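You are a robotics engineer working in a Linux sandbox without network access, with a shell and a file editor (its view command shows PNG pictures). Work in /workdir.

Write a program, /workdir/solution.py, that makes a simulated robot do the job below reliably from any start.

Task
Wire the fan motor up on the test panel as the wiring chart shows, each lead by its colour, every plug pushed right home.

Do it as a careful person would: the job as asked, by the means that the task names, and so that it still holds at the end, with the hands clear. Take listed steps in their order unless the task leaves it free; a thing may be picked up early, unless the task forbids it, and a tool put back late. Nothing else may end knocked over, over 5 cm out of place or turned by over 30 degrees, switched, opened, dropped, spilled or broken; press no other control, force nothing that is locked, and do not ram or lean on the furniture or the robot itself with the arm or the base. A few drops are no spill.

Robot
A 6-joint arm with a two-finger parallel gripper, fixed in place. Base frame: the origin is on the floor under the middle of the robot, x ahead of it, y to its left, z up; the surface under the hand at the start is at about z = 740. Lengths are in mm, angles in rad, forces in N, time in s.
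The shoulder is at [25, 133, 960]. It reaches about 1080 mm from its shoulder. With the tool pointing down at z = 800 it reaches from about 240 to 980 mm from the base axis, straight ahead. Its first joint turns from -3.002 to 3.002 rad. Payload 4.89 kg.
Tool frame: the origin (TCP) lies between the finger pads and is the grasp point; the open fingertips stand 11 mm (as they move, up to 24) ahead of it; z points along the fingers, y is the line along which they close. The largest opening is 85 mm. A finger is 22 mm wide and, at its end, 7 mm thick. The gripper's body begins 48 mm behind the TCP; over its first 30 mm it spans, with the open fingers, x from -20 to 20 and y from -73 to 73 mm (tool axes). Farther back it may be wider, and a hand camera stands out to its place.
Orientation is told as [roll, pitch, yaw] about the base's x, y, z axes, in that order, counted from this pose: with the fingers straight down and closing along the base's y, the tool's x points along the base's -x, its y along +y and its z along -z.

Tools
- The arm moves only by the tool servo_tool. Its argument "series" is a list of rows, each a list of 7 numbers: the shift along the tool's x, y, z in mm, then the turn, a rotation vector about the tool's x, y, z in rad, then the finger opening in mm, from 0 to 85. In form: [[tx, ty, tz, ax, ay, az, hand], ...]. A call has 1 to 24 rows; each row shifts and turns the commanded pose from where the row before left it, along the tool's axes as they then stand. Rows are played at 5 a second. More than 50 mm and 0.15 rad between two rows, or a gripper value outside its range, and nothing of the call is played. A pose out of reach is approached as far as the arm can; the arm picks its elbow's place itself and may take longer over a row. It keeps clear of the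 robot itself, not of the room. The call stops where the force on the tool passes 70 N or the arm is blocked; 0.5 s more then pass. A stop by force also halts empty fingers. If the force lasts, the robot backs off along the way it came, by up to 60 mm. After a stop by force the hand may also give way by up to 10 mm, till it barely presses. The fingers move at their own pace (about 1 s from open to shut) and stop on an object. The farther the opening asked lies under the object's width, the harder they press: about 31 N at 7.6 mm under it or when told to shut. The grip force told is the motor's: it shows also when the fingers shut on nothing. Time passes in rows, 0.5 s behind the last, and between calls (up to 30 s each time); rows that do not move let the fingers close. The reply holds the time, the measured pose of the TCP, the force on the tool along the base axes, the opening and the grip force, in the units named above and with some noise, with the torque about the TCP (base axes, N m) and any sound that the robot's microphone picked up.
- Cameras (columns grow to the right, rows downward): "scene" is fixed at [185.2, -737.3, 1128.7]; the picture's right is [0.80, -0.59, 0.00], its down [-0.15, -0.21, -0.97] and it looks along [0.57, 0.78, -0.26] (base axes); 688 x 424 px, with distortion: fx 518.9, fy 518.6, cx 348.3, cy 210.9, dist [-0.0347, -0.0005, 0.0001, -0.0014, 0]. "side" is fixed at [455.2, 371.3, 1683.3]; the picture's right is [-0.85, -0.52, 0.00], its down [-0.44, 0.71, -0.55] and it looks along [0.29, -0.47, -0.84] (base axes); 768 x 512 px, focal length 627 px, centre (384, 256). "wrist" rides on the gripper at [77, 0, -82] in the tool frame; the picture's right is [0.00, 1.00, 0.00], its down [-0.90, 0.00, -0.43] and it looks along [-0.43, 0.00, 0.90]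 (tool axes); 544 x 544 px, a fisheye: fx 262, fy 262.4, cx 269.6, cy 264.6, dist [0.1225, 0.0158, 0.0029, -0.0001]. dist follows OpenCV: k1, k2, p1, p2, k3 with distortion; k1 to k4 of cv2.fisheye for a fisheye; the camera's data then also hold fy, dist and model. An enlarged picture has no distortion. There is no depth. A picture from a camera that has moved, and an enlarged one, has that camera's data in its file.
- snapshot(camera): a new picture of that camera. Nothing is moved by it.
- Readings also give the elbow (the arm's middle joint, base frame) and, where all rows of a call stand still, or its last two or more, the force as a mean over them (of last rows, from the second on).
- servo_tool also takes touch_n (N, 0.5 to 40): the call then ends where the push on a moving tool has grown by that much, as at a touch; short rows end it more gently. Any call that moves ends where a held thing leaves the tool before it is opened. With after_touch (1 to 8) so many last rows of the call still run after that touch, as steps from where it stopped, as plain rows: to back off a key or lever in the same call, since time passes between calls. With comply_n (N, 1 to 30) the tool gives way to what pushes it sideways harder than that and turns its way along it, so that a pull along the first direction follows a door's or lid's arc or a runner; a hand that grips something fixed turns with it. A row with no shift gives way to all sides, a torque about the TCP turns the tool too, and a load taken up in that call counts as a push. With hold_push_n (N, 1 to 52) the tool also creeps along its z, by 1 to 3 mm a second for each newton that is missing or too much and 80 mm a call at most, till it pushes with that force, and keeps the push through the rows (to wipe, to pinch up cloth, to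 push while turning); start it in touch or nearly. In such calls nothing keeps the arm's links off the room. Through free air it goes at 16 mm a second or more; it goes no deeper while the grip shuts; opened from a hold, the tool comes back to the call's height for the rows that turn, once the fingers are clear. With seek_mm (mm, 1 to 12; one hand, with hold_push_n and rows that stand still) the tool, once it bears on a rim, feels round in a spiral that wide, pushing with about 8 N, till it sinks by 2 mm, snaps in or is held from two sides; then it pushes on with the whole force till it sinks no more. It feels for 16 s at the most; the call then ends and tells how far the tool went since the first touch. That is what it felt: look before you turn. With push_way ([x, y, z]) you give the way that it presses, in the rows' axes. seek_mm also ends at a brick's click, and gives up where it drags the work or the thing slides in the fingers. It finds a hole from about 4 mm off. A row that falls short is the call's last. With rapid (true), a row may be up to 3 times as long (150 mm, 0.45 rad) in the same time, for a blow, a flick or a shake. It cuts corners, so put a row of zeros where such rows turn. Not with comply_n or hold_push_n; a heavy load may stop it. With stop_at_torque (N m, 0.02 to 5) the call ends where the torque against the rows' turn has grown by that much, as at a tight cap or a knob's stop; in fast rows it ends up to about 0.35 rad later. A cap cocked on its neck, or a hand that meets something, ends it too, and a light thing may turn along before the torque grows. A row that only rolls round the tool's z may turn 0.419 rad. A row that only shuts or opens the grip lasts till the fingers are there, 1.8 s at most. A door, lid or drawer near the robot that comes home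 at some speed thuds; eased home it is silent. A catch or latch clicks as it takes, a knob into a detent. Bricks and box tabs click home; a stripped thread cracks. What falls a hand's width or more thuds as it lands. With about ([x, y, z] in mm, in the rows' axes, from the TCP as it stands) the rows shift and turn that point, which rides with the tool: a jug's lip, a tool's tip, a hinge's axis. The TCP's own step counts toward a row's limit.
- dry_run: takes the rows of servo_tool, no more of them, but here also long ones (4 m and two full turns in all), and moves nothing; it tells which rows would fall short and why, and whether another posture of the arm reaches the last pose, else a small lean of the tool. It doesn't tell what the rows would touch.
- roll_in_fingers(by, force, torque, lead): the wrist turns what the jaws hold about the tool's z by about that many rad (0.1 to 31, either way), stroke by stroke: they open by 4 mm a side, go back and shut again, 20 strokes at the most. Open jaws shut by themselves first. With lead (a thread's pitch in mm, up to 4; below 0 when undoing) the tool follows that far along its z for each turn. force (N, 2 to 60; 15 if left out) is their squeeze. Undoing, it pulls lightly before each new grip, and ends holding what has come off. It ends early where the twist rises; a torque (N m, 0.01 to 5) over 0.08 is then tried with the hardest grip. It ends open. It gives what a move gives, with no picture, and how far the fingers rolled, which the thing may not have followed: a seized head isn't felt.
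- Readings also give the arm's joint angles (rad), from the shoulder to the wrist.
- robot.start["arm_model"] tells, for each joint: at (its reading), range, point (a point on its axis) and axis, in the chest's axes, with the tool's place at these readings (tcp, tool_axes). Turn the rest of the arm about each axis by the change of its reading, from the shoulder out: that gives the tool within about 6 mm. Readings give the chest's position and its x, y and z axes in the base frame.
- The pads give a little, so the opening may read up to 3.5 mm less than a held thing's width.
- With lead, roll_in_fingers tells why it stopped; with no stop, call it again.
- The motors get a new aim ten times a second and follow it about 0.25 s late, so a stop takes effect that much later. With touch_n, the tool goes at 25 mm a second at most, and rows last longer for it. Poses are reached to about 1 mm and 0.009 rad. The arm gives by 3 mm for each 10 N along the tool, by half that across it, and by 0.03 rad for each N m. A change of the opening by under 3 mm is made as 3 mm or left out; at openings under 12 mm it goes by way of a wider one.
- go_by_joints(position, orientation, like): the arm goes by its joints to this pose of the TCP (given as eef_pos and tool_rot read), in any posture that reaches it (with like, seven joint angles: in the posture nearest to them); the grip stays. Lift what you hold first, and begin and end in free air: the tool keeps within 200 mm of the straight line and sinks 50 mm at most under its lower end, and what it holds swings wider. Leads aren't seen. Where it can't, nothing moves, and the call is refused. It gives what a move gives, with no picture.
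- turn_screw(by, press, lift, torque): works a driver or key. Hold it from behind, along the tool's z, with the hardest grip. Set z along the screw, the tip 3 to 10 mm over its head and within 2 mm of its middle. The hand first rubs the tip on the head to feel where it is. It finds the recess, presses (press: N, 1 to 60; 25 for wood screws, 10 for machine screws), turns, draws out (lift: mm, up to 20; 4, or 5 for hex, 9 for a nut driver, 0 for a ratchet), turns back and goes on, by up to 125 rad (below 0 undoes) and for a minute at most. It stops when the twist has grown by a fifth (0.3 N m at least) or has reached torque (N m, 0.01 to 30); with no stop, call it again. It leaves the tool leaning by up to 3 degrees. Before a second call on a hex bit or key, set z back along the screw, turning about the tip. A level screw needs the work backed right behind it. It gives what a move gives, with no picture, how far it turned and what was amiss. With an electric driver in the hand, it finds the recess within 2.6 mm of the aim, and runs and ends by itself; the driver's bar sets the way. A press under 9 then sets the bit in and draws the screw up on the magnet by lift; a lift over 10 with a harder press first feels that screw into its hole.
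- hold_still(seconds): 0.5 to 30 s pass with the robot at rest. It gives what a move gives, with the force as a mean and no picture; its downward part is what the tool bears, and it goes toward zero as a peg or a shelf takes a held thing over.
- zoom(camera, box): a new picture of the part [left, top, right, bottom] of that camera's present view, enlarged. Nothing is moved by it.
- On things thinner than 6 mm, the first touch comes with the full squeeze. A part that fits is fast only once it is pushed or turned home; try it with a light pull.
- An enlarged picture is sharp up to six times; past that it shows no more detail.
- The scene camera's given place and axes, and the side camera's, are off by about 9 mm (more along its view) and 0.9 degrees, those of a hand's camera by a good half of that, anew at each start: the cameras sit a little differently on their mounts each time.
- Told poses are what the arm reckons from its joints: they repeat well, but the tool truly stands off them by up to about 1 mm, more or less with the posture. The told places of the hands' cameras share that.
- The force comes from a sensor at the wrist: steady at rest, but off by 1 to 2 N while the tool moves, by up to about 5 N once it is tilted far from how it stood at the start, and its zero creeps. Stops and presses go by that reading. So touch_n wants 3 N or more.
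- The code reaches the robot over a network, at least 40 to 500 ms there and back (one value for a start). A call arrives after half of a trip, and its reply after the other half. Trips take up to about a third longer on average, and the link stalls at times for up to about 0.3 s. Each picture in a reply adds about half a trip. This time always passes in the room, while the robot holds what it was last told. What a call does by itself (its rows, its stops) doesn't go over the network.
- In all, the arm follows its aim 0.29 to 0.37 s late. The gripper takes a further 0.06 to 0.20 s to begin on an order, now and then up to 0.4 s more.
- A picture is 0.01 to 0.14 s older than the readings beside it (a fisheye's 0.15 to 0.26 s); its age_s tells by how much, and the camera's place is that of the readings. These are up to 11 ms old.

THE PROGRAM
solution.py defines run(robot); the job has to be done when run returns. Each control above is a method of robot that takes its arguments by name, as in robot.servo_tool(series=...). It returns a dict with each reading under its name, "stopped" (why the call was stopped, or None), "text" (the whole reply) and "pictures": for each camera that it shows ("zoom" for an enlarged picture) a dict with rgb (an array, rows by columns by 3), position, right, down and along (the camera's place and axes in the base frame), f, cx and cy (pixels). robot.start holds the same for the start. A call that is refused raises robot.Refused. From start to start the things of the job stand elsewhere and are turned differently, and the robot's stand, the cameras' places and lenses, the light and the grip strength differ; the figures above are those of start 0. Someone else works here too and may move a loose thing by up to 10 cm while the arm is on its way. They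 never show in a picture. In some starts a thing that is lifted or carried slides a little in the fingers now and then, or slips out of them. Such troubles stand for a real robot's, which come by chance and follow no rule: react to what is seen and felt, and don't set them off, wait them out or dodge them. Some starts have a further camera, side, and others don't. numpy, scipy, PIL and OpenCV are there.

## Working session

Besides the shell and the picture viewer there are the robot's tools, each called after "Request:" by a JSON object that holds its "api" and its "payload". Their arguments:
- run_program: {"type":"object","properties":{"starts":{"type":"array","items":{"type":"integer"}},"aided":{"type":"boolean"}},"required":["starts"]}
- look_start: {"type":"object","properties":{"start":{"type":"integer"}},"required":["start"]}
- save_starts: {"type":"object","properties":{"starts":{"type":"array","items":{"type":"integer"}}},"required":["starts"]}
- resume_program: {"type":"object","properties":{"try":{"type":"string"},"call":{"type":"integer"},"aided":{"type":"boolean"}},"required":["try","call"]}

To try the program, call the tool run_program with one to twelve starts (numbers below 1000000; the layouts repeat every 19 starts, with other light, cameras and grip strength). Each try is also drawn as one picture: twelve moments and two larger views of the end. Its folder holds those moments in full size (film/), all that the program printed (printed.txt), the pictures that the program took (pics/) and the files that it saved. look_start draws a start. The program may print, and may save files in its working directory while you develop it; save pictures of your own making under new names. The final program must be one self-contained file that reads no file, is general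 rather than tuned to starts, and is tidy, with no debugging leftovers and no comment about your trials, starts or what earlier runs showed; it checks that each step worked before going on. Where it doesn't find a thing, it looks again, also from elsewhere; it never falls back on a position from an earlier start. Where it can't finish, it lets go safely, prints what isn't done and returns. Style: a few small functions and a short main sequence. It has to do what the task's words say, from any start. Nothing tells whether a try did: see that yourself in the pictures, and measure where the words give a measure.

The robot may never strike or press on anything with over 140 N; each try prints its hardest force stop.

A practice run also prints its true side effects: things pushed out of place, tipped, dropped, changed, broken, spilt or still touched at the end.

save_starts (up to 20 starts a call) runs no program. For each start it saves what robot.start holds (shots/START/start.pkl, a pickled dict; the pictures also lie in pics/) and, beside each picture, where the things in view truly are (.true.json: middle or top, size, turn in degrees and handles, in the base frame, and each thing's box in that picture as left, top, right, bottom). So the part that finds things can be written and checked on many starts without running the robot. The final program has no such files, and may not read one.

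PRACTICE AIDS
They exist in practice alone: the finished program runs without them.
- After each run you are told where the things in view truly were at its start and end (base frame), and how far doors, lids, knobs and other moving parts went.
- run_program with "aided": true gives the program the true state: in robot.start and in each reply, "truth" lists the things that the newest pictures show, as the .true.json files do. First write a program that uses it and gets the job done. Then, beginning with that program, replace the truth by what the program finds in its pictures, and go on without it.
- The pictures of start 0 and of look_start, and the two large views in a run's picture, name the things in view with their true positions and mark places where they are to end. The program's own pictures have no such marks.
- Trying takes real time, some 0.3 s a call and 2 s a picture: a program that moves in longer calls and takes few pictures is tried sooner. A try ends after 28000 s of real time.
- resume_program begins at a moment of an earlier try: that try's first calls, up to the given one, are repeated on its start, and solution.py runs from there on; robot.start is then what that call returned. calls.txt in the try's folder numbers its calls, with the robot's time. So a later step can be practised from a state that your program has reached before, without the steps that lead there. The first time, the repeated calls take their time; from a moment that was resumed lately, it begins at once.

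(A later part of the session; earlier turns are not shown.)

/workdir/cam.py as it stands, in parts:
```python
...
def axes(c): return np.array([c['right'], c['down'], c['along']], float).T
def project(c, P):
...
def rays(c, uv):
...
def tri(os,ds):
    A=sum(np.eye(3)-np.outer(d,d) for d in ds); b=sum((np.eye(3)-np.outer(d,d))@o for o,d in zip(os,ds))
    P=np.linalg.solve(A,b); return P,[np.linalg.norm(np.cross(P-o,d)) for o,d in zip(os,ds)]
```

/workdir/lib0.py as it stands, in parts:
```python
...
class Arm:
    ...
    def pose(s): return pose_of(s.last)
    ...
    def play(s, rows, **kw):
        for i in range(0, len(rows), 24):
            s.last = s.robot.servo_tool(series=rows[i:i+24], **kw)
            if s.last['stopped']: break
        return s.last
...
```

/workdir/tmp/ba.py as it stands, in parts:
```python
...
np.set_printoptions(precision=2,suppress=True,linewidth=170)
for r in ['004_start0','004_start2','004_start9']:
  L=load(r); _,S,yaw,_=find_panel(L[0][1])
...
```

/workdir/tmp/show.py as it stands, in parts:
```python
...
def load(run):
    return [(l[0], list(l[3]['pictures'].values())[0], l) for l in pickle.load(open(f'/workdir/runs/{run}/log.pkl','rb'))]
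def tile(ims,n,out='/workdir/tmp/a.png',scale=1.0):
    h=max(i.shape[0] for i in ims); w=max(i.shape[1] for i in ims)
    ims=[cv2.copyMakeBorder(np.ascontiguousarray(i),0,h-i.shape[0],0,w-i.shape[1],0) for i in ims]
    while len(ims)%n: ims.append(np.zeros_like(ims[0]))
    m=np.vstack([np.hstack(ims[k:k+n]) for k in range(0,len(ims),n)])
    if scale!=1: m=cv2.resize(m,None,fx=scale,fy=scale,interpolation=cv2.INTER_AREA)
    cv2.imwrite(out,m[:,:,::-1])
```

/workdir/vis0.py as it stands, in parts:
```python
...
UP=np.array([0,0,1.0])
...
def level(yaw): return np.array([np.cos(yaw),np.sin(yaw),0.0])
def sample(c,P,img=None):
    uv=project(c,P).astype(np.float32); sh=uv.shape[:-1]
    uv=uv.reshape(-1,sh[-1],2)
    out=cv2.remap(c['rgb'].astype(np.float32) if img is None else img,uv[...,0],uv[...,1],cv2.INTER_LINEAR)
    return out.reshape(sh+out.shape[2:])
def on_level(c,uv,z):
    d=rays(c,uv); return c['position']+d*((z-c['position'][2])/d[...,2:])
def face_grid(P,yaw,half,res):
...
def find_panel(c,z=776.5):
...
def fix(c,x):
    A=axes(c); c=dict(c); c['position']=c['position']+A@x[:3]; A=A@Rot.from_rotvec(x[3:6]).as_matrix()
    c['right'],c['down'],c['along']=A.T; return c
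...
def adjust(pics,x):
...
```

View /workdir/tmp/a.png

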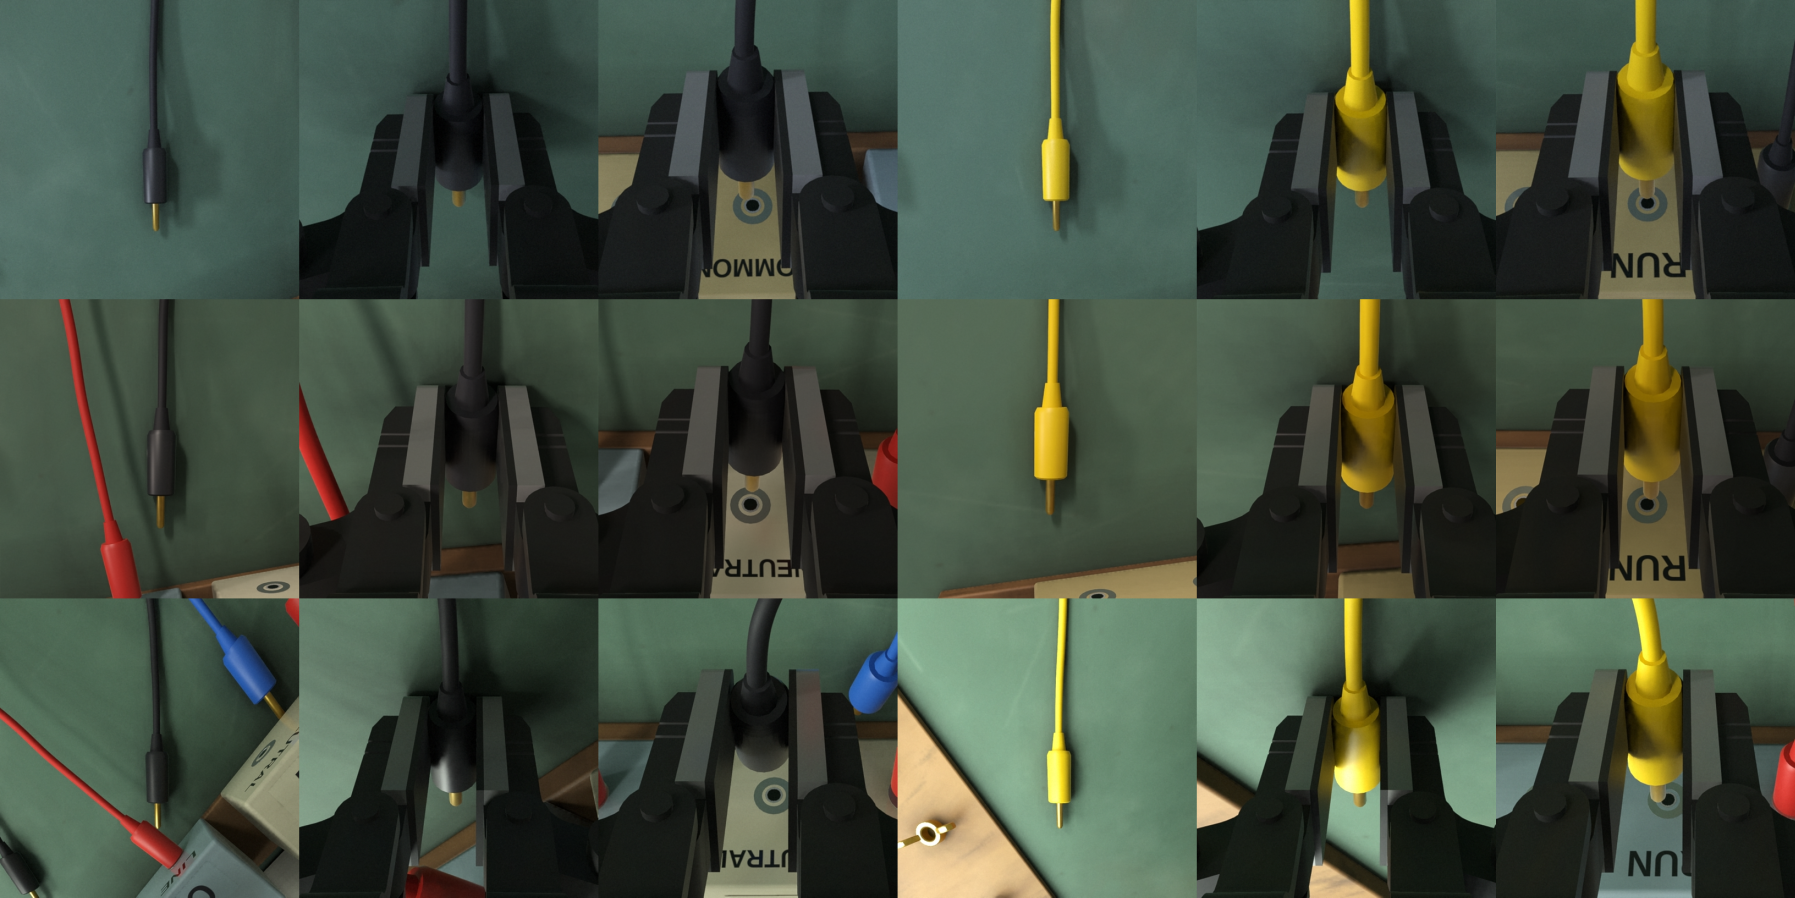

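```bash
cd /workdir; sed -n '44,52p' runs/006_start5/calls.txt; grep -m3 -E "front|enter|home" runs/006_start5/notes.txt; cat lib0.py cam.py vis0.py > solution.py; cat >> solution.py <<'E'
def run(robot):
    out=open('notes.txt','w'); np.set_printoptions(precision=1,suppress=True)
    def say(*s): print(*s,file=out,flush=True)
    def rep(n):
        r=a.last; t=[(t['centre'],t['yaw'],t['tilt']) for t in r.get('truth',[]) if t['name']=='red plug' and t['centre'][2]>760]
        say(n,r['t'],r['eef_pos'],r['tool_rot'][1],r['ft_force'],r['ft_torque'][1],r['opening'],(r['stopped'] or '')[:20],r.get('heard'),t)
    a=Arm(robot); a.hand=0; a.last=robot.hold_still(seconds=0.5); R=a.pose[1]; n=level(0)
    robot.snapshot(camera='wrist')
    for k in range(17):
        a.play([[*(R.T@n*2),0,0,0,0],[0]*7,[0]*7]); rep(k)
    say(a.last.keys())
E
```

```text
44 61.1 s zoom
45 63.5 s servo_tool
46 64.8 s hold_still
47 65.9 s servo_tool
48 67.2 s hold_still
49 67.5 s zoom
50 70.0 s servo_tool
51 72.5 s servo_tool
52 74.0 s servo_tool
  front 64.8 [762.4, 174.3, 794.6] [0.1, 0.4, -0.2] 14.0 31.5  []
  enter 70.0 [776.4, 175.4, 794.8] [-4.6, 0.5, 0.7] 14.0 31.4  []
  home 72.5 [783.3, 175.5, 796.2] [-0.3, 0.4, 3.4] 14.0 31.9 stopped in row 8: the force on the tool changed by []
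```

Request:
{"api": "resume_program", "payload": {"try": "006_start5", "call": 49, "aided": true}}

```text
start 5: the program ran to its end; ended at 96 s after 19 calls; force stops 0; side effects: tw red lead b is still touched; picture: runs/007_start5/film.png
truly, at the start (base frame, mm): red test lead middle [606.0, 203.0, 744.0]; red plug middle [735.0, 247.0, 747.0], turned -91.0 degrees; red plug middle [702.0, 142.0, 747.0], turned -90.0 degrees; yellow test lead middle [571.0, -101.0, 743.0]; yellow plug middle [694.0, -72.0, 747.0], turned -104.0 degrees; yellow plug middle [666.0, -185.0, 747.0], turned -104.0 degrees; blue test lead middle [738.0, 517.0, 743.0]; blue plug middle [864.0, 531.0, 747.0], turned -111.0 degrees; blue plug middle [822.0, 423.0, 747.0], turned -111.0 degrees; black test lead middle [627.0, 182.0, 743.0]; black plug middle [755.0, 195.0, 747.0], turned -111.0 degrees; black plug middle [704.0, 81.0, 747.0], turned -113.0 degrees
truly, at the end (base frame, mm): red test lead middle [655.0, 206.0, 750.0]; red plug middle [734.0, 248.0, 747.0], turned -102.0 degrees; red plug middle [794.0, 176.0, 775.0], turned -91.0 degrees; yellow test lead middle [571.0, -101.0, 743.0]; yellow plug middle [694.0, -72.0, 747.0], turned -104.0 degrees; yellow plug middle [666.0, -185.0, 747.0], turned -104.0 degrees; blue test lead middle [738.0, 517.0, 743.0]; blue plug middle [864.0, 531.0, 747.0], turned -111.0 degrees; blue plug middle [822.0, 423.0, 747.0], turned -111.0 degrees; black test lead middle [627.0, 182.0, 743.0]; black plug middle [755.0, 195.0, 747.0], turned -111.0 degrees; black plug middle [704.0, 81.0, 747.0], turned -113.0 degrees; wiring chart middle [969.0, 275.0, 873.0], turned -91.0 degrees
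```

```bash
cd /workdir; d=$(ls -d runs/007*); cat $d/notes.txt | cut -c1-200
```

```text
0 71.0 [766.1, 175.6, 794.6] -0.25 [0.0, 0.4, -0.3] 0.01 14.0  None [([778.0, 176.0, 775.0], -90.0, 90)]
1 72.5 [767.9, 175.9, 794.7] -0.25 [0.5, 0.5, -0.2] 0.06 14.0  None [([780.0, 176.0, 775.0], -90.0, 90)]
2 74.1 [770.4, 175.2, 794.8] -0.25 [0.4, 0.5, 0.0] 0.06 14.0  None [([783.0, 176.0, 775.0], -90.0, 90)]
3 75.7 [772.1, 175.3, 794.9] -0.25 [0.4, 0.8, -0.4] 0.07 14.0  None [([784.0, 176.0, 775.0], -90.0, 90)]
4 77.2 [774.0, 175.3, 795.1] -0.25 [0.0, 0.2, -0.2] 0.01 14.0  None [([786.0, 176.0, 775.0], -90.0, 91)]
5 78.7 [775.3, 175.3, 795.1] -0.248 [-2.5, -0.2, 0.5] 0.06 14.0  None [([788.0, 176.0, 775.0], -90.0, 91)]
6 80.3 [776.6, 175.2, 794.9] -0.244 [-5.1, -0.1, 0.3] 0.07 14.0  None [([789.0, 176.0, 775.0], -90.0, 92)]
7 81.8 [778.8, 175.5, 794.5] -0.253 [-3.3, -0.4, -0.2] 0.07 14.0  None [([791.0, 176.0, 775.0], -90.0, 93)]
8 83.3 [780.5, 175.7, 795.0] -0.251 [-4.6, -0.3, 1.3] 0.12 14.0  None [([793.0, 176.0, 775.0], -90.0, 93)]
9 84.9 [780.7, 175.6, 795.2] -0.246 [-11.9, 0.3, 1.8] 0.21 14.0  None [([793.0, 176.0, 775.0], -90.0, 93)]
10 86.5 [781.0, 175.8, 794.8] -0.241 [-16.2, -0.2, 2.5] 0.33 14.0  None [([793.0, 176.0, 775.0], -90.0, 93)]
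11 88.0 [781.4, 175.8, 794.8] -0.237 [-19.5, -0.5, 3.6] 0.41 14.0  None [([793.0, 176.0, 775.0], -90.0, 94)]
12 89.5 [783.5, 175.4, 796.4] -0.234 [-20.6, 0.0, 6.0] 0.51 14.0  None [([793.0, 176.0, 774.0], -90.0, 94)]
13 91.1 [784.6, 175.4, 796.9] -0.231 [-25.1, -1.3, 7.8] 0.65 14.0  None [([793.0, 176.0, 774.0], -90.0, 94)]
14 92.7 [784.9, 175.7, 796.9] -0.225 [-29.0, -1.8, 8.8] 0.73 14.0  None [([793.0, 176.0, 774.0], -91.0, 94)]
15 94.2 [786.0, 176.0, 796.7] -0.22 [-32.1, -0.8, 10.1] 0.85 14.0  None [([794.0, 176.0, 774.0], -91.0, 94)]
16 95.7 [788.2, 175.9, 797.0] -0.222 [-31.5, -1.0, 10.1] 0.85 14.0  None [([794.0, 176.0, 775.0], -91.0, 94)]
dict_keys(['stopped', 'text', 't', 'eef_pos', 'tool_rot', 'ft_force', 'mean force', 'ft_torque', 'opening', 'grasp_force', 'joint angles', 'elbow', "joints allow a turn about the tool's z of", 'chest 
```

```bash
cd /workdir; cat lib0.py cam.py vis0.py > solution.py; cat >> solution.py <<'E'
def run(robot):
    out=open('notes.txt','w'); np.set_printoptions(precision=1,suppress=True)
    def say(*s): print(*s,file=out,flush=True)
    def rep(n):
        r=a.last; t=[(t['centre'],t['yaw'],t['tilt']) for t in r.get('truth',[]) if t['name']=='red plug' and t['centre'][2]>760]
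        say(n,r['t'],r['eef_pos'],r['tool_rot'][1],r.get('mean force',r['ft_force']),r['opening'],(r['stopped'] or '')[:20],r.get('heard'),t)
    a=Arm(robot); a.hand=0; a.last=robot.hold_still(seconds=0.5); R=a.pose[1]; n=level(0)
    robot.snapshot(camera='wrist')
    def mv(v,**k): a.play([[*map(float,R.T@v),0,0,0,0],[0]*7,[0]*7],**k); rep(v)
    for k in range(3): mv(n*7.5)
    for k in range(4): mv(-UP*0.7)
    for k in range(10): mv(UP*0.7)
    for k in range(3): mv(n*2)
    for k in range(10): mv(-n*1.5)
E
```

```text
(no output)
```

Request:
{"api": "resume_program", "payload": {"try": "006_start5", "call": 49, "aided": true}}

```text
start 5: the program ran to its end; ended at 116 s after 32 calls; force stops 0; side effects: tw red lead b is still touched; picture: runs/008_start5/film.png
truly, at the start (base frame, mm): red test lead middle [606.0, 203.0, 744.0]; red plug middle [735.0, 247.0, 747.0], turned -91.0 degrees; red plug middle [702.0, 142.0, 747.0], turned -90.0 degrees; yellow test lead middle [571.0, -101.0, 743.0]; yellow plug middle [694.0, -72.0, 747.0], turned -104.0 degrees; yellow plug middle [666.0, -185.0, 747.0], turned -104.0 degrees; blue test lead middle [738.0, 517.0, 743.0]; blue plug middle [864.0, 531.0, 747.0], turned -111.0 degrees; blue plug middle [822.0, 423.0, 747.0], turned -111.0 degrees; black test lead middle [627.0, 182.0, 743.0]; black plug middle [755.0, 195.0, 747.0], turned -111.0 degrees; black plug middle [704.0, 81.0, 747.0], turned -113.0 degrees
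truly, at the end (base frame, mm): red test lead middle [654.0, 204.0, 752.0]; red plug middle [737.0, 249.0, 747.0], turned -101.0 degrees; red plug middle [790.0, 176.0, 777.0], turned -91.0 degrees; yellow test lead middle [571.0, -101.0, 743.0]; yellow plug middle [694.0, -72.0, 747.0], turned -104.0 degrees; yellow plug middle [666.0, -185.0, 747.0], turned -104.0 degrees; blue test lead middle [738.0, 517.0, 743.0]; blue plug middle [864.0, 531.0, 747.0], turned -111.0 degrees; blue plug middle [822.0, 423.0, 747.0], turned -111.0 degrees; black test lead middle [627.0, 182.0, 743.0]; black plug middle [755.0, 195.0, 747.0], turned -111.0 degrees; black plug middle [704.0, 81.0, 747.0], turned -113.0 degrees; wiring chart middle [969.0, 275.0, 873.0], turned -91.0 degrees
```

```bash
cd /workdir; d=$(ls -d runs/008*); cat $d/notes.txt | cut -c1-200
```

```text
[7.5 0.  0. ] 71.0 [771.8, 175.4, 794.7] -0.25 [0.23, 0.52, -0.43] 14.0  None [([784.0, 176.0, 775.0], -90.0, 90)]
[7.5 0.  0. ] 72.5 [777.1, 175.6, 794.4] -0.246 [-5.49, -0.08, 0.04] 14.0  None [([789.0, 176.0, 774.0], -90.0, 94)]
[7.5 0.  0. ] 74.1 [781.3, 175.5, 795.0] -0.237 [-16.45, -0.83, 3.59] 14.0  None [([793.0, 176.0, 775.0], -90.0, 93)]
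[-0.  -0.  -0.7] 75.7 [781.4, 175.5, 795.0] -0.235 [-18.96, -0.78, 5.87] 14.0  None [([793.0, 176.0, 775.0], -90.0, 94)]
[-0.  -0.  -0.7] 77.2 [781.5, 175.5, 795.0] -0.235 [-18.66, -0.74, 6.11] 14.0  None [([793.0, 176.0, 775.0], -90.0, 94)]
[-0.  -0.  -0.7] 78.7 [781.5, 175.5, 794.9] -0.241 [-15.99, -0.27, 7.13] 14.0  None [([793.0, 176.0, 775.0], -90.0, 94)]
[-0.  -0.  -0.7] 80.3 [781.5, 175.5, 794.9] -0.241 [-16.73, -0.36, 8.88] 14.0  None [([793.0, 176.0, 775.0], -90.0, 94)]
[0.  0.  0.7] 81.8 [781.6, 175.5, 794.9] -0.241 [-15.93, -0.22, 7.28] 14.0  None [([793.0, 176.0, 775.0], -90.0, 94)]
[0.  0.  0.7] 83.3 [781.6, 175.5, 794.9] -0.241 [-15.9, -0.26, 7.27] 14.0  None [([793.0, 176.0, 775.0], -90.0, 94)]
[0.  0.  0.7] 84.9 [781.6, 175.5, 795.0] -0.239 [-15.27, -0.16, 5.46] 14.0  None [([793.0, 176.0, 775.0], -90.0, 94)]
[0.  0.  0.7] 86.5 [781.7, 175.4, 795.2] -0.239 [-14.66, -0.09, 3.65] 14.0  None [([793.0, 176.0, 775.0], -90.0, 93)]
[0.  0.  0.7] 88.0 [781.7, 175.5, 795.2] -0.239 [-14.65, -0.16, 3.65] 14.0  None [([793.0, 176.0, 775.0], -90.0, 93)]
[0.  0.  0.7] 89.5 [781.8, 175.4, 795.3] -0.239 [-14.02, -0.08, 1.76] 14.0  None [([793.0, 176.0, 775.0], -90.0, 93)]
[0.  0.  0.7] 91.1 [782.3, 175.4, 796.0] -0.239 [-13.22, 0.03, 0.94] 14.0  None [([794.0, 176.0, 775.0], -90.0, 92)]
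[0.  0.  0.7] 92.7 [783.4, 175.2, 796.8] -0.241 [-11.21, 0.17, 0.04] 14.0  None [([795.0, 176.0, 775.0], -90.0, 91)]
[0.  0.  0.7] 94.2 [783.5, 175.2, 796.8] -0.241 [-10.93, 0.19, -0.05] 14.0  None [([795.0, 176.0, 775.0], -90.0, 91)]
[0.  0.  0.7] 95.7 [783.2, 175.5, 797.2] -0.243 [-9.22, 0.61, -0.85] 14.0  None [([795.0, 176.0, 776.0], -90.0, 91)]
[2. 0. 0.] 97.3 [784.0, 175.7, 797.9] -0.239 [-12.17, 0.1, -0.64] 14.0  None [([795.0, 176.0, 776.0], -90.0, 90)]
[2. 0. 0.] 98.8 [788.3, 175.5, 798.1] -0.244 [-7.89, 0.36, -0.02] 14.0  snap [([799.0, 176.0, 776.0], -90.0, 90)]
[2. 0. 0.] 100.4 [788.5, 175.5, 798.1] -0.239 [-14.26, 0.07, 1.01] 14.0  None [([800.0, 176.0, 776.0], -90.0, 90)]
[-1.5 -0.  -0. ] 101.9 [788.4, 175.5, 798.0] -0.241 [-10.39, 0.66, 0.39] 14.0  None [([800.0, 176.0, 776.0], -90.0, 90)]
[-1.5 -0.  -0. ] 103.5 [788.3, 175.5, 798.0] -0.248 [-3.88, 0.1, -0.57] 14.0  None [([800.0, 176.0, 776.0], -90.0, 90)]
[-1.5 -0.  -0. ] 105.0 [788.2, 175.5, 798.2] -0.253 [-0.04, 0.32, -2.2] 14.0  None [([799.0, 176.0, 776.0], -90.0, 90)]
[-1.5 -0.  -0. ] 106.6 [788.0, 175.3, 798.9] -0.258 [4.15, 0.86, -2.77] 14.0  None [([799.0, 176.0, 776.0], -90.0, 89)]
[-1.5 -0.  -0. ] 108.1 [787.7, 175.2, 799.2] -0.263 [8.02, 1.57, -2.4] 14.0  None [([799.0, 176.0, 777.0], -90.0, 89)]
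[-1.5 -0.  -0. ] 109.7 [786.4, 175.4, 799.9] -0.265 [9.56, 1.67, -2.97] 14.0  None [([798.0, 176.0, 777.0], -90.0, 88)]
[-1.5 -0.  -0. ] 111.2 [785.9, 175.3, 800.0] -0.267 [9.69, 2.06, -2.54] 14.0  None [([798.0, 176.0, 777.0], -90.0, 88)]
[-1.5 -0.  -0. ] 112.7 [784.4, 175.4, 800.1] -0.267 [9.78, 0.76, -2.21] 14.0  None [([796.0, 176.0, 777.0], -90.0, 88)]
[-1.5 -0.  -0. ] 114.3 [779.8, 175.6, 799.6] -0.256 [3.52, 0.65, -0.72] 14.0  None [([791.0, 176.0, 777.0], -91.0, 88)]
[-1.5 -0.  -0. ] 115.8 [778.0, 175.6, 799.8] -0.256 [3.68, 0.95, -0.76] 14.0  None [([790.0, 176.0, 777.0], -91.0, 88)]
```

```bash
cd /workdir; cat > tmp/g.py <<'E'
from tmp.show import *
from cam import *
exec(open('lib0.py').read()); exec(open('vis0.py').read())
np.set_printoptions(precision=0,suppress=True,linewidth=170)
L=load('004_start0'); _,S,yaw,_=find_panel(L[0][1]); F=[c for n,c,l in L if n=='calf']
x,_,_=adjust(F,np.r_[np.zeros(6),S[0],yaw]); O=x[6:9]
def ortho(c,dx):
    a=np.arange(-200,500,0.5); z=np.arange(180,-60,-0.5)
    im=sample(fix(c,x),O+[dx,0,0]+a[None,:,None]*[0,-1,0]+z[:,None,None]*UP).astype(np.uint8)
    for k in range(-200,500,50): cv2.line(im,((k+200)*2,0),((k+200)*2,8),(255,255,0)); cv2.putText(im,str(k),((k+200)*2,20),0,0.4,(255,255,0))
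    for k in range(-50,180,25): cv2.line(im,(0,(180-k)*2),(8,(180-k)*2),(255,255,0)); cv2.putText(im,str(k),(10,(180-k)*2),0,0.4,(255,255,0))
    return im
tile([ortho(F[0],0)[150:],ortho(L[0][1],25)],1)
# side picture as seen from far: bulb centre by two wrist views
def blob(c,P):
    return project(fix(c,x),P)
for i in (0,1,2,4): print(i,fix(F[i],x)['position']-O)
cv2.imwrite('tmp/b.png',np.hstack([L[0][1]['rgb'][:400],F[1]['rgb'][:400],F[4]['rgb'][:400]])[:,:,::-1])
pickle.dump((x,[fix(c,x) for c in (L[0][1],F[1],F[4])]),open('tmp/v.pkl','wb'))
E
python3 -m tmp.g
```

```text
0 [-248. -188.  137.]
1 [-167. -362.  120.]
2 [-167.  -14.  119.]
4 [-164. -288.  163.]
```

View /workdir/tmp/a.png

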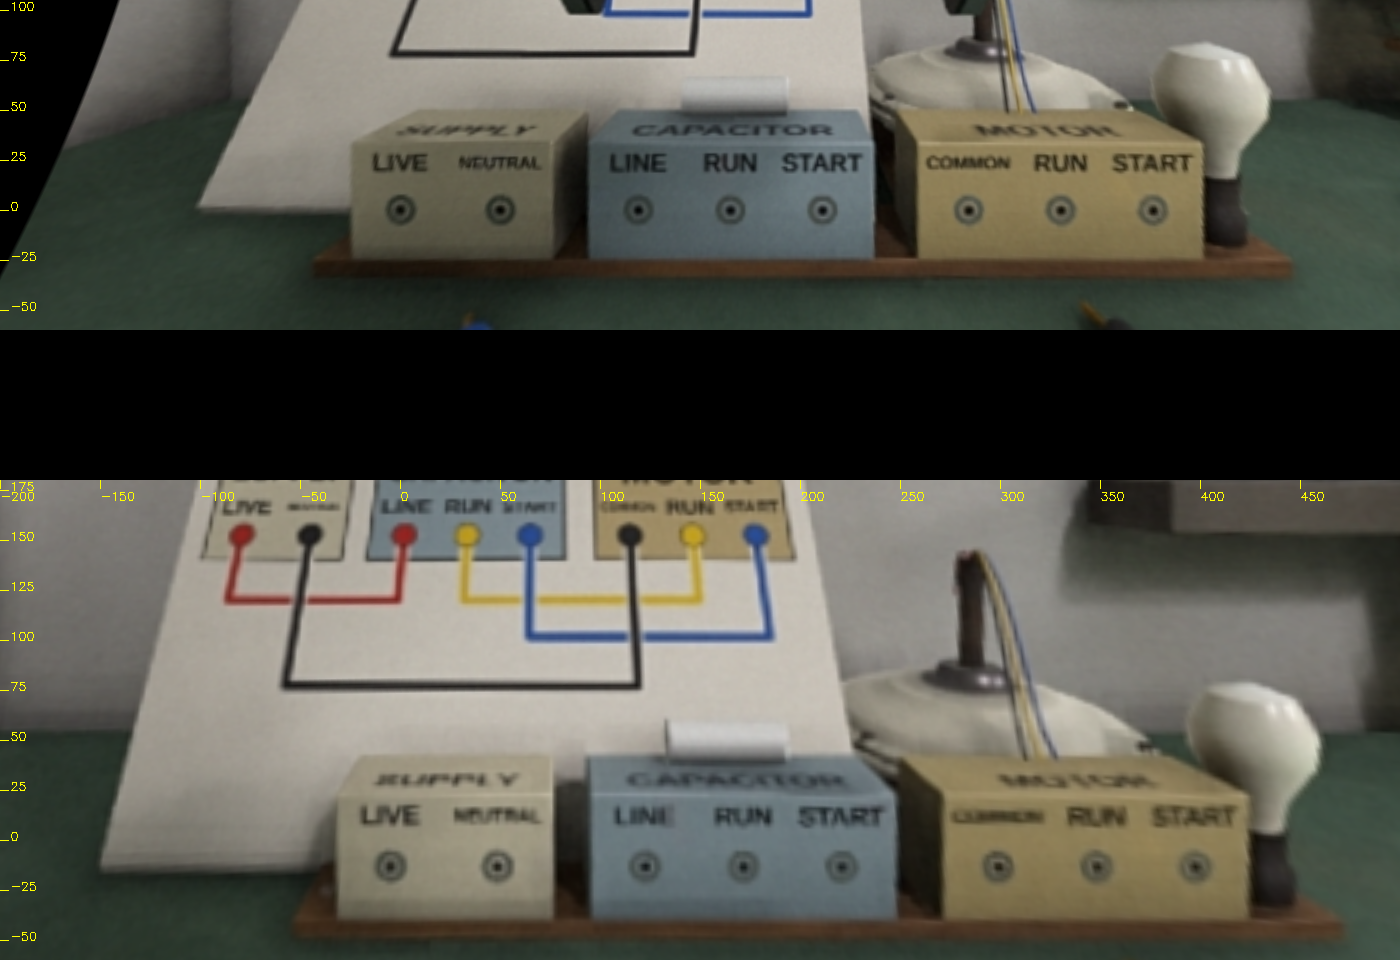

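View /workdir/tmp/b.png

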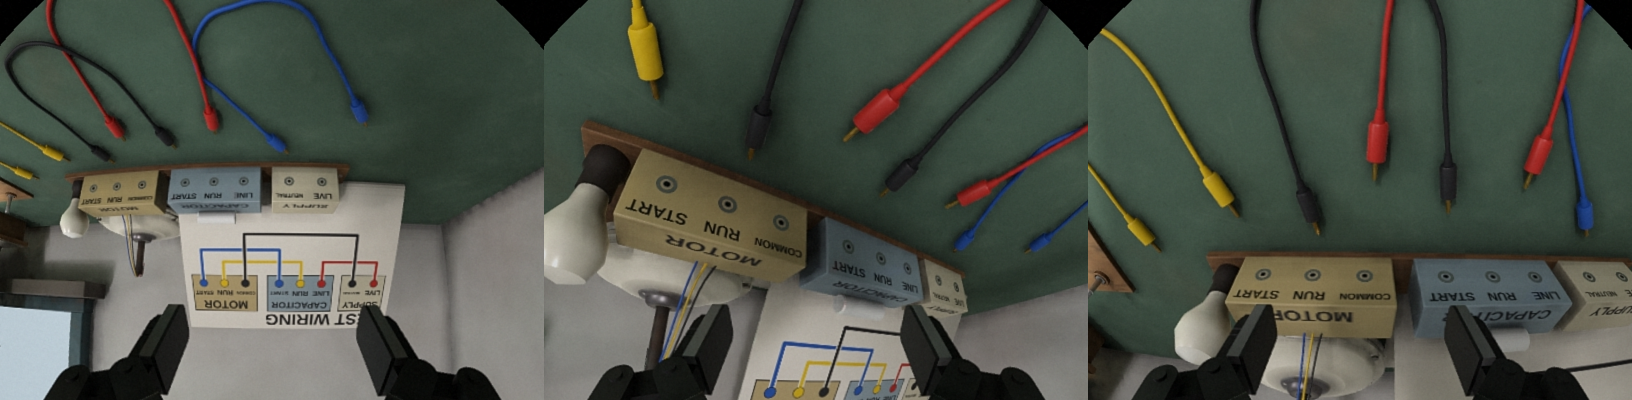

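```bash
cd /workdir; cat > tmp/g.py <<'E'
from tmp.show import *
from cam import *
exec(open('lib0.py').read()); exec(open('vis0.py').read())
np.set_printoptions(precision=0,suppress=True,linewidth=170)
x,V=pickle.load(open('tmp/v.pkl','rb')); O=x[6:9]
def T(*a): P,e=tri([V[i]['position'] for i,_ in a],[rays(V[i],uv) for i,uv in a]); return P-O,np.round(e,1)
print('bulb',T((0,(74,222)),(1,(29,250)),(2,(115,333))))
print('board corner',T((0,(65,178)),(1,(39,122)),(2,(120,256))))
print('shaft top',T((0,(139,275)),(1,(108,395))))
print('black corner',T((0,(244,234)),(1,(302,328))))
print('blue corner',T((0,(203,250)),(1,(214,345))))
E
python3 -m tmp.g; python3 - <<'E'
import json,glob,re
for s in range(19):
    for cam in ['scene','side','wrist']:
        for t in json.load(open(f'/workdir/shots/{s}/pics/000_{cam}.true.json'))['things']:
            if t['name']=='wiring chart': print(s,t)
E
python3 - <<'E'
import sys; sys.path.insert(0,'/workdir')
import pickle,numpy as np,cv2
from cam import *
from tmp.show import tile
ims=[]
for s,cam in ((17,'scene'),(5,'side')):
    c=pickle.load(open(f'/workdir/shots/{s}/start.pkl','rb'))['pictures'][cam]
    X,Y=np.meshgrid(np.arange(1150,100,-2.0),np.arange(800,-700,-2.0),indexing='ij')
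    uv=project(c,np.stack([X,Y,0*X+740],-1)).astype(np.float32)
    im=cv2.remap(c['rgb'],uv[...,0],uv[...,1],1)
    for k in range(200,1150,100): cv2.putText(im,f'-{k}',(0,(1150-k)//2+4),0,0.4,(255,255,0))
    for k in range(-600,800,100): cv2.putText(im,f'|{k}',((800-k)//2,520),0,0.35,(255,255,0))
    ims.append(im)
tile(ims,2)
E
```

```text
bulb (array([  21., -422.,   54.]), array([2., 2., 1.]))
board corner (array([   3., -448.,  -29.]), array([2., 3., 1.]))
shaft top (array([ 134., -347.,  137.]), array([10., 10.]))
black corner (array([ 104., -127.,   54.]), array([0., 0.]))
blue corner (array([ 174., -223.,   73.]), array([5., 5.]))
3 {'name': 'wiring chart', 'centre': [914.0, 205.0, 873.0], 'size': [420.0, 193.0, 265.0], 'yaw': -90.0, 'tilt': 0, 'foot_top_z': [740.0, 1005.0], 'box': [315, 130, 500, 268]}
3 {'name': 'wiring chart', 'centre': [914.0, 205.0, 873.0], 'size': [420.0, 193.0, 265.0], 'yaw': -90.0, 'tilt': 0, 'foot_top_z': [740.0, 1005.0], 'box': [404, 98, 551, 283]}
3 {'name': 'wiring chart', 'centre': [914.0, 205.0, 873.0], 'size': [420.0, 193.0, 265.0], 'yaw': -90.0, 'tilt': 0, 'foot_top_z': [740.0, 1005.0], 'box': [131, 322, 364, 479]}
9 {'name': 'wiring chart', 'centre': [914.0, 205.0, 873.0], 'size': [420.0, 193.0, 265.0], 'yaw': -90.0, 'tilt': 0, 'foot_top_z': [740.0, 1005.0], 'box': [332, 103, 509, 226]}
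9 {'name': 'wiring chart', 'centre': [914.0, 205.0, 873.0], 'size': [420.0, 193.0, 265.0], 'yaw': -90.0, 'tilt': 0, 'foot_top_z': [740.0, 1005.0], 'box': [533, 68, 710, 362]}
9 {'name': 'wiring chart', 'centre': [914.0, 205.0, 873.0], 'size': [420.0, 193.0, 265.0], 'yaw': -90.0, 'tilt': 0, 'foot_top_z': [740.0, 1005.0], 'box': [251, 294, 486, 472]}
```

View /workdir/tmp/a.png

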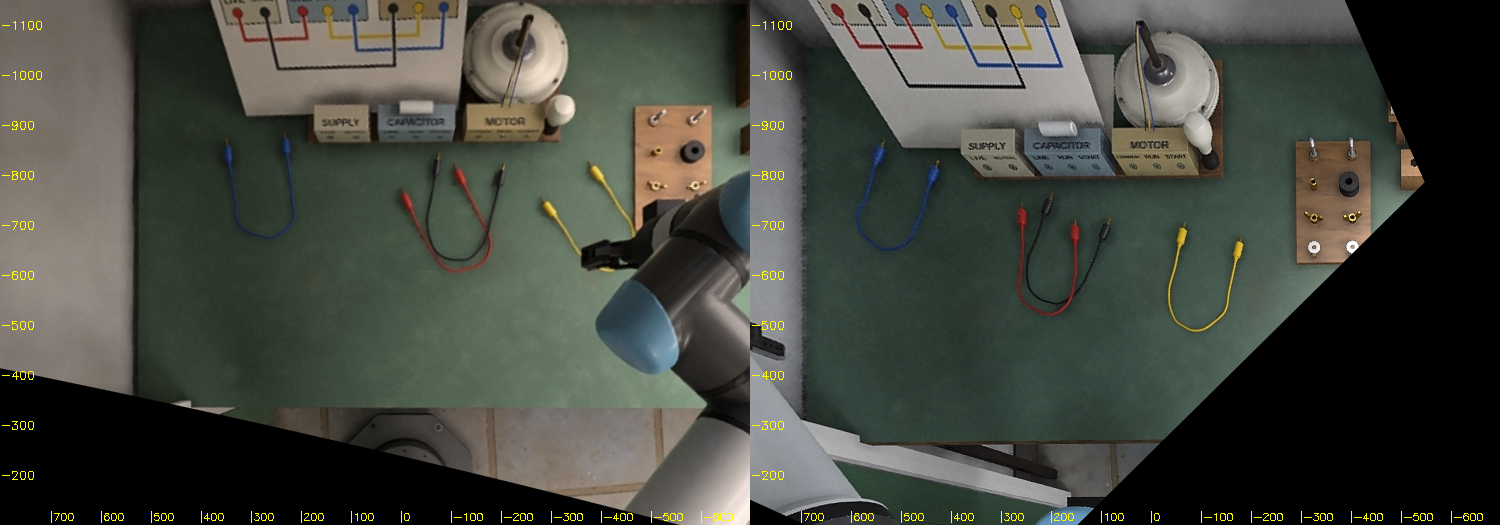

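```bash
cd /workdir; cat > tmp/g.py <<'E'
from tmp.show import *
from cam import *
exec(open('lib0.py').read()); exec(open('vis0.py').read())
np.set_printoptions(precision=2,suppress=True,linewidth=200)
for run in ['006_start0','006_start5','006_start11','006_start16']:
    L=load(run); x=pickle.load(open(f'runs/{run}/x.pkl','rb'))
    print(run)
    for kind in ('survey','top'):
      D={}
      for n,c,l in L:
        if n!=kind: continue
        c=fix(c,x)
        for t in l[3]['truth']:
            if 'plug' not in t['name'] or t['centre'][2]>748: continue
            P=np.array(t['centre']); d=level(np.radians(t['yaw']+90)); e=np.cross(UP,d)
            uv=project(c,P)
            if not(30<uv[0]<510 and 30<uv[1]<(290 if kind=='survey' else 450)): continue
            if np.linalg.norm(P-c['position'])>330: continue
            g=np.mgrid[-40:40:2,-40:40:2].reshape(2,-1).T
            bg=np.median(sample(c,P+g[:,:1]*d+g[:,1:]*e),0)
            for nm,Q in ((t['name'][:-5],P+np.arange(-12,6)[:,None]*d),('pin',P+np.arange(16,24)[:,None]*d)):
                v=sample(c,Q).mean(0); q=np.log(v+8)-np.log(bg+8); D.setdefault(nm,[]).append([q[1],q[0]-q[1],q[2]-q[1]])
            D.setdefault('bg',[]).append(bg)
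      print(' ',kind,' '.join(f'{k}{np.median(v,0)}' for k,v in sorted(D.items())))
E
python3 -m tmp.g
```

```text
006_start0
  survey bg[52.33 65.06 54.41] black[-0.08  0.16  0.18] blue[-0.04 -0.35  0.77] pin[-0.04  0.35 -0.43] red[-0.52  1.38  0.05] yellow[ 0.61  0.41 -1.4 ]
  top bg[66.92 82.91 70.97] black[-0.58  0.19  0.17] blue[-0.03 -0.27  0.73] pin[ 0.08  0.4  -0.65] red[-0.33  1.19  0.08] yellow[ 0.57  0.37 -1.16]
006_start5
  survey bg[44.96 57.03 50.71] black[-0.6   0.17  0.17] blue[-0.11 -0.28  0.76] pin[-0.1   0.36 -0.39] red[-0.5   1.38  0.07] yellow[ 0.52  0.39 -1.25]
  top bg[57.23 71.48 64.77] black[-0.58  0.13  0.16] blue[ 0.1  -0.25  0.74] pin[-0.09  0.44 -0.65] red[-0.49  1.34  0.06] yellow[ 0.49  0.38 -1.3 ]
006_start11
  survey bg[66.   86.92 71.52] black[-0.29  0.2   0.16] blue[-0.18 -0.34  0.76] pin[-0.25  0.34 -0.45] red[-0.65  1.3   0.05] yellow[ 0.43  0.28 -0.86]
  top bg[65.92 88.25 71.22] black[-0.6   0.17  0.16] blue[ 0.04 -0.28  0.72] pin[-0.05  0.42 -0.71] red[-0.5   1.35  0.05] yellow[ 0.49  0.23 -0.69]
006_start16
  survey bg[46.   57.23 44.66] black[-0.62  0.21  0.18] blue[-0.05 -0.31  0.8 ] pin[-0.08  0.35 -0.38] red[-0.31  1.32  0.08] yellow[ 0.59  0.37 -1.19]
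  top bg[62.14 75.64 61.59] black[-0.54  0.19  0.17] blue[-0.05 -0.27  0.74] pin[ 0.1   0.39 -0.6 ] red[-0.35  1.28  0.08] yellow[ 0.62  0.36 -1.15]
```

```bash
cd /workdir; cat > vis1.py <<'E'
from scipy.optimize import minimize
# hue (deg), tolerance (deg) and half strength of each paint, relative to the bench top
PAINTS = {'red': (4, 17, 0.55), 'yellow': (-72, 25, 0.45), 'blue': (112, 28, 0.36), 'black': (46, 27, 0.125), 'brass': (-60, 28, 0.3)}
def tint(rgb):
    g = np.log(rgb + 8.0)
    return np.stack([g[..., 0] - g[..., 1], g[..., 2] - g[..., 1], g[..., 1]], -1).astype(np.float32)
def shares(t):
    strength = np.hypot(t[..., 0], t[..., 1]); hue = np.degrees(np.arctan2(t[..., 1], t[..., 0]))
    out = {k: np.clip((tol - abs(hue - h)) / 8 + 0.5, 0, 1) * np.clip(strength / half - 0.5, 0, 1) for k, (h, tol, half) in PAINTS.items()}
    out['black'] *= (strength < 0.5) * np.clip((0.6 - t[..., 2]) / 0.3, 0, 1)
    out['yellow'] *= np.clip(t[..., 2] / 0.25 + 0.6, 0, 1)
    out['bench'] = 1 - np.max([*out.values(), np.clip(strength / 0.4 - 0.5, 0, 1)], 0)
    return out
class Map:
    def __init__(s, pics, origin, yaw, a, b, z=745.0):
        s.origin = np.array([origin[0], origin[1], z]); s.yaw = yaw; s.lo = np.array([a[0], b[0]])
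        s.axes = np.array([level(yaw - np.pi / 2), -level(yaw)])
        A, B = np.meshgrid(np.arange(*a), np.arange(*b)); s.A, s.B = A, B
        P = s.origin + np.stack([A, B], -1) @ s.axes
        near = np.full(A.shape, np.inf); T = np.zeros(A.shape + (3,), np.float32); s.rgb = np.zeros(A.shape + (3,), np.uint8)
        panel = (B < 10) & (A > -215) & (A < 455)
        for c in pics:
            uv = project(c, P); h, w = c['rgb'].shape[:2]
            ok = (uv >= 1).all(-1) & (uv[..., 0] < w - 2) & (uv[..., 1] < h - 2)
            D = (P - c['position']) @ axes(c)
            ok &= (D[..., 1] < 0.145 * D[..., 2]) & (D[..., 2] > 0.5 * np.linalg.norm(D, axis=-1))
            rgb = sample(c, P); t = tint(cv2.GaussianBlur(rgb, (0, 0), 0.7))
            small = np.where((ok & ~panel)[..., None], t, np.median(t[ok & ~panel], 0))[::6, ::6]
            bg = ndimage.median_filter(small, (13, 13, 1))
            t -= cv2.resize(bg, A.shape[::-1])
            dist = np.where(ok, np.linalg.norm(P - c['position'], axis=-1), np.inf)
            take = dist < near; near[take] = dist[take]; T[take] = t[take]; s.rgb[take] = rgb[take]
        s.seen = np.isfinite(near) & ~panel; s.T = T
        s.share = {k: v * s.seen for k, v in shares(T).items()}
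    def cell(s, P): return (np.asarray(P) - s.origin) @ s.axes.T - s.lo
    def point(s, uv): return s.origin + (np.asarray(uv) + s.lo) @ s.axes
    def at(s, img, P):
        uv = s.cell(P)
        return ndimage.map_coordinates(img, [uv[..., 1], uv[..., 0]], order=1)
def patch(P, yaw, s, t):
    """Points of a level patch: s along the heading and t across it."""
    S, T = (g.ravel() for g in np.meshgrid(s, t))
    c, n = np.cos(yaw)[..., None], np.sin(yaw)[..., None]
    return np.asarray(P)[..., None, :] + np.stack([S * c - T * n, S * n + T * c, 0 * (S * c)], -1)
def find_plugs(m, colour):
    own = m.share[colour].astype(np.float32); brass = m.share['brass']; bench = m.share['bench']
    thick = cv2.GaussianBlur(own, (0, 0), 5)
    v, u = np.nonzero((thick == ndimage.maximum_filter(thick, 15)) & (thick > 0.45))
    found = []
    for P in m.point(np.c_[u, v])[np.argsort(-thick[v, u])][:12]:
        yaw = 0.0
        for reach, turn in ((9, np.pi), (2.5, 0.16)):
            g = np.linspace(-reach, reach, 7)
            dx, dy, Y = (k.ravel() for k in np.meshgrid(g, g, yaw + np.linspace(-turn, turn, 37 if turn > 1 else 11)))
            Q = P + np.c_[dx, dy, 0 * dx]
            mean = lambda img, s, t: m.at(img, patch(Q, Y, s, t)).mean(-1)
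            body = mean(own, np.arange(-12, 13, 4), [-5, 0, 5])
            rim = mean(own, np.arange(-12, 13, 6), [-10.5, 10.5]) + mean(own, [18, 22, -20], [-6.5, 6.5])
            pin = mean(brass, [18, 22, 26], [0]) - mean(brass, [35, 39, 43], [0])
            tail = mean(own, [-18, -23, -28, -33, -38], [0])
            score = body - 0.5 * rim + 0.35 * pin + 0.35 * tail
            k = score.argmax(); P, yaw = Q[k], Y[k]
        if all(np.linalg.norm(P - f[1]) > 12 for f in found): found.append((score[k], P, (yaw + np.pi) % (2 * np.pi) - np.pi))
    return sorted(found, key=lambda f: -f[0])
E
cat > tmp/g.py <<'E'
from tmp.show import *
from cam import *
exec(open('lib0.py').read()); exec(open('vis0.py').read()); exec(open('vis1.py').read())
np.set_printoptions(precision=1,suppress=True,linewidth=200)
COL={'red':(255,0,0),'yellow':(255,255,0),'blue':(0,80,255),'black':(255,255,255),'brass':(90,40,0)}
ims=[]; T=[]; Fs=[]
for run in ['006_start0','006_start5','006_start11','006_start16']:
    L=[l for l in load(run) if l[0]=='survey']; x=pickle.load(open(f'runs/{run}/x.pkl','rb'))
    for k in range(0,len(L),3):
        t0=time.time()
        m=Map([fix(l[1],x) for l in L[k:k+3]],x[6:9],x[9],(-330,620),(-90,300))
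        truth={tuple(t['centre']):t for l in L[k:k+3] for t in l[2][3]['truth'] if 'plug' in t['name']}
        for col in ('red','black','yellow','blue'):
            F=find_plugs(m,col); used=set()
            for t in truth.values():
                if t['name']!=col+' plug' or t['centre'][2]>750: continue
                yaw=np.radians(t['yaw']+90); P=np.array(t['centre'])-3.5*level(yaw)
                e=[np.linalg.norm((f[1]-P)[:2]) for f in F]
                if e and min(e)<8:
                    i=int(np.argmin(e)); used.add(i); T.append((F[i][0],e[i],np.degrees(F[i][2]-yaw),run,k,col))
                else: print('miss',run,k,col,P)
            Fs+=[(round(f[0],2),run[4:],k,col,(m.cell(f[1])+m.lo).round()) for i,f in enumerate(F) if i not in used and f[0]>0.5 and not(abs((m.cell(f[1])+m.lo)[1])<45 and -30<(m.cell(f[1])+m.lo)[0]<410)]
        if k==6:
            v=sum(m.share[c][...,None]*np.array(COL[c]) for c in COL).clip(0,255).astype(np.uint8)
            ims+=[m.rgb,v]
print(time.time()-t0)
T.sort(); print(len(T)); [print(np.round(t[:3],2),t[3:]) for t in T[:8]]
print('err',np.percentile([t[1] for t in T],[50,95,100]),np.percentile([abs(t[2]) for t in T],[50,95,100]))
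print(sorted(Fs,key=lambda f:-f[0])[:10])
tile(ims,2,scale=0.8)
E
python3 -m tmp.g
```

```text
miss 006_start0 30 black [840.6 -66.5 747. ]
miss 006_start5 0 blue [860.7 532.3 747. ]
miss 006_start5 0 blue [818.7 424.3 747. ]
miss 006_start5 3 blue [860.7 532.3 747. ]
miss 006_start5 3 blue [818.7 424.3 747. ]
miss 006_start5 6 blue [860.7 532.3 747. ]
miss 006_start5 6 blue [818.7 424.3 747. ]
miss 006_start5 9 blue [860.7 532.3 747. ]
miss 006_start5 9 blue [818.7 424.3 747. ]
miss 006_start5 12 black [749.7 183.9 747. ]
miss 006_start5 12 blue [860.7 532.3 747. ]
miss 006_start5 12 blue [818.7 424.3 747. ]
miss 006_start5 15 blue [860.7 532.3 747. ]
miss 006_start5 15 blue [818.7 424.3 747. ]
miss 006_start5 18 blue [860.7 532.3 747. ]
miss 006_start5 18 blue [818.7 424.3 747. ]
miss 006_start5 21 blue [860.7 532.3 747. ]
miss 006_start5 21 blue [818.7 424.3 747. ]
miss 006_start5 24 blue [860.7 532.3 747. ]
miss 006_start5 24 blue [818.7 424.3 747. ]
miss 006_start5 27 blue [860.7 532.3 747. ]
miss 006_start5 27 blue [818.7 424.3 747. ]
miss 006_start5 30 blue [860.7 532.3 747. ]
miss 006_start5 30 blue [818.7 424.3 747. ]
miss 006_start11 12 blue [729.5 186.2 748. ]
0.6502518653869629
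197
[ 0.6  4.9 -1.7] ('006_start0', 36, 'black')
[ 0.8  0.5 -1. ] ('006_start0', 39, 'black')
[0.8 0.8 0.3] ('006_start0', 33, 'black')
[ 1.1  5.2 -4.2] ('006_start11', 15, 'yellow')
[ 1.1  5.2 -4.2] ('006_start11', 6, 'yellow')
[ 1.1  3.4 -2.3] ('006_start11', 18, 'yellow')
[ 1.1  5.2 -4.2] ('006_start11', 12, 'yellow')
[ 1.1  3.4 -2.3] ('006_start11', 0, 'yellow')
err [2.  3.6 5.2] [0.8 2.3 4.2]
[(np.float32(1.35), 'start5', 36, 'yellow', array([274., 103.])), (np.float32(1.34), 'start0', 27, 'yellow', array([241., 105.])), (np.float32(1.34), 'start16', 24, 'yellow', array([243., 110.])), (np.float32(1.34), 'start16', 27, 'yellow', array([243., 109.])), (np.float32(1.33), 'start5', 33, 'yellow', array([259.,  89.])), (np.float32(1.33), 'start5', 39, 'yellow', array([278., 106.])), (np.float32(1.33), 'start5', 42, 'yellow', array([258.,  93.])), (np.float32(1.33), 'start16', 30, 'yellow', array([245., 106.])), (np.float32(1.32), 'start0', 24, 'yellow', array([242., 108.])), (np.float32(1.32), 'start5', 36, 'yellow', array([255.,  91.]))]
```

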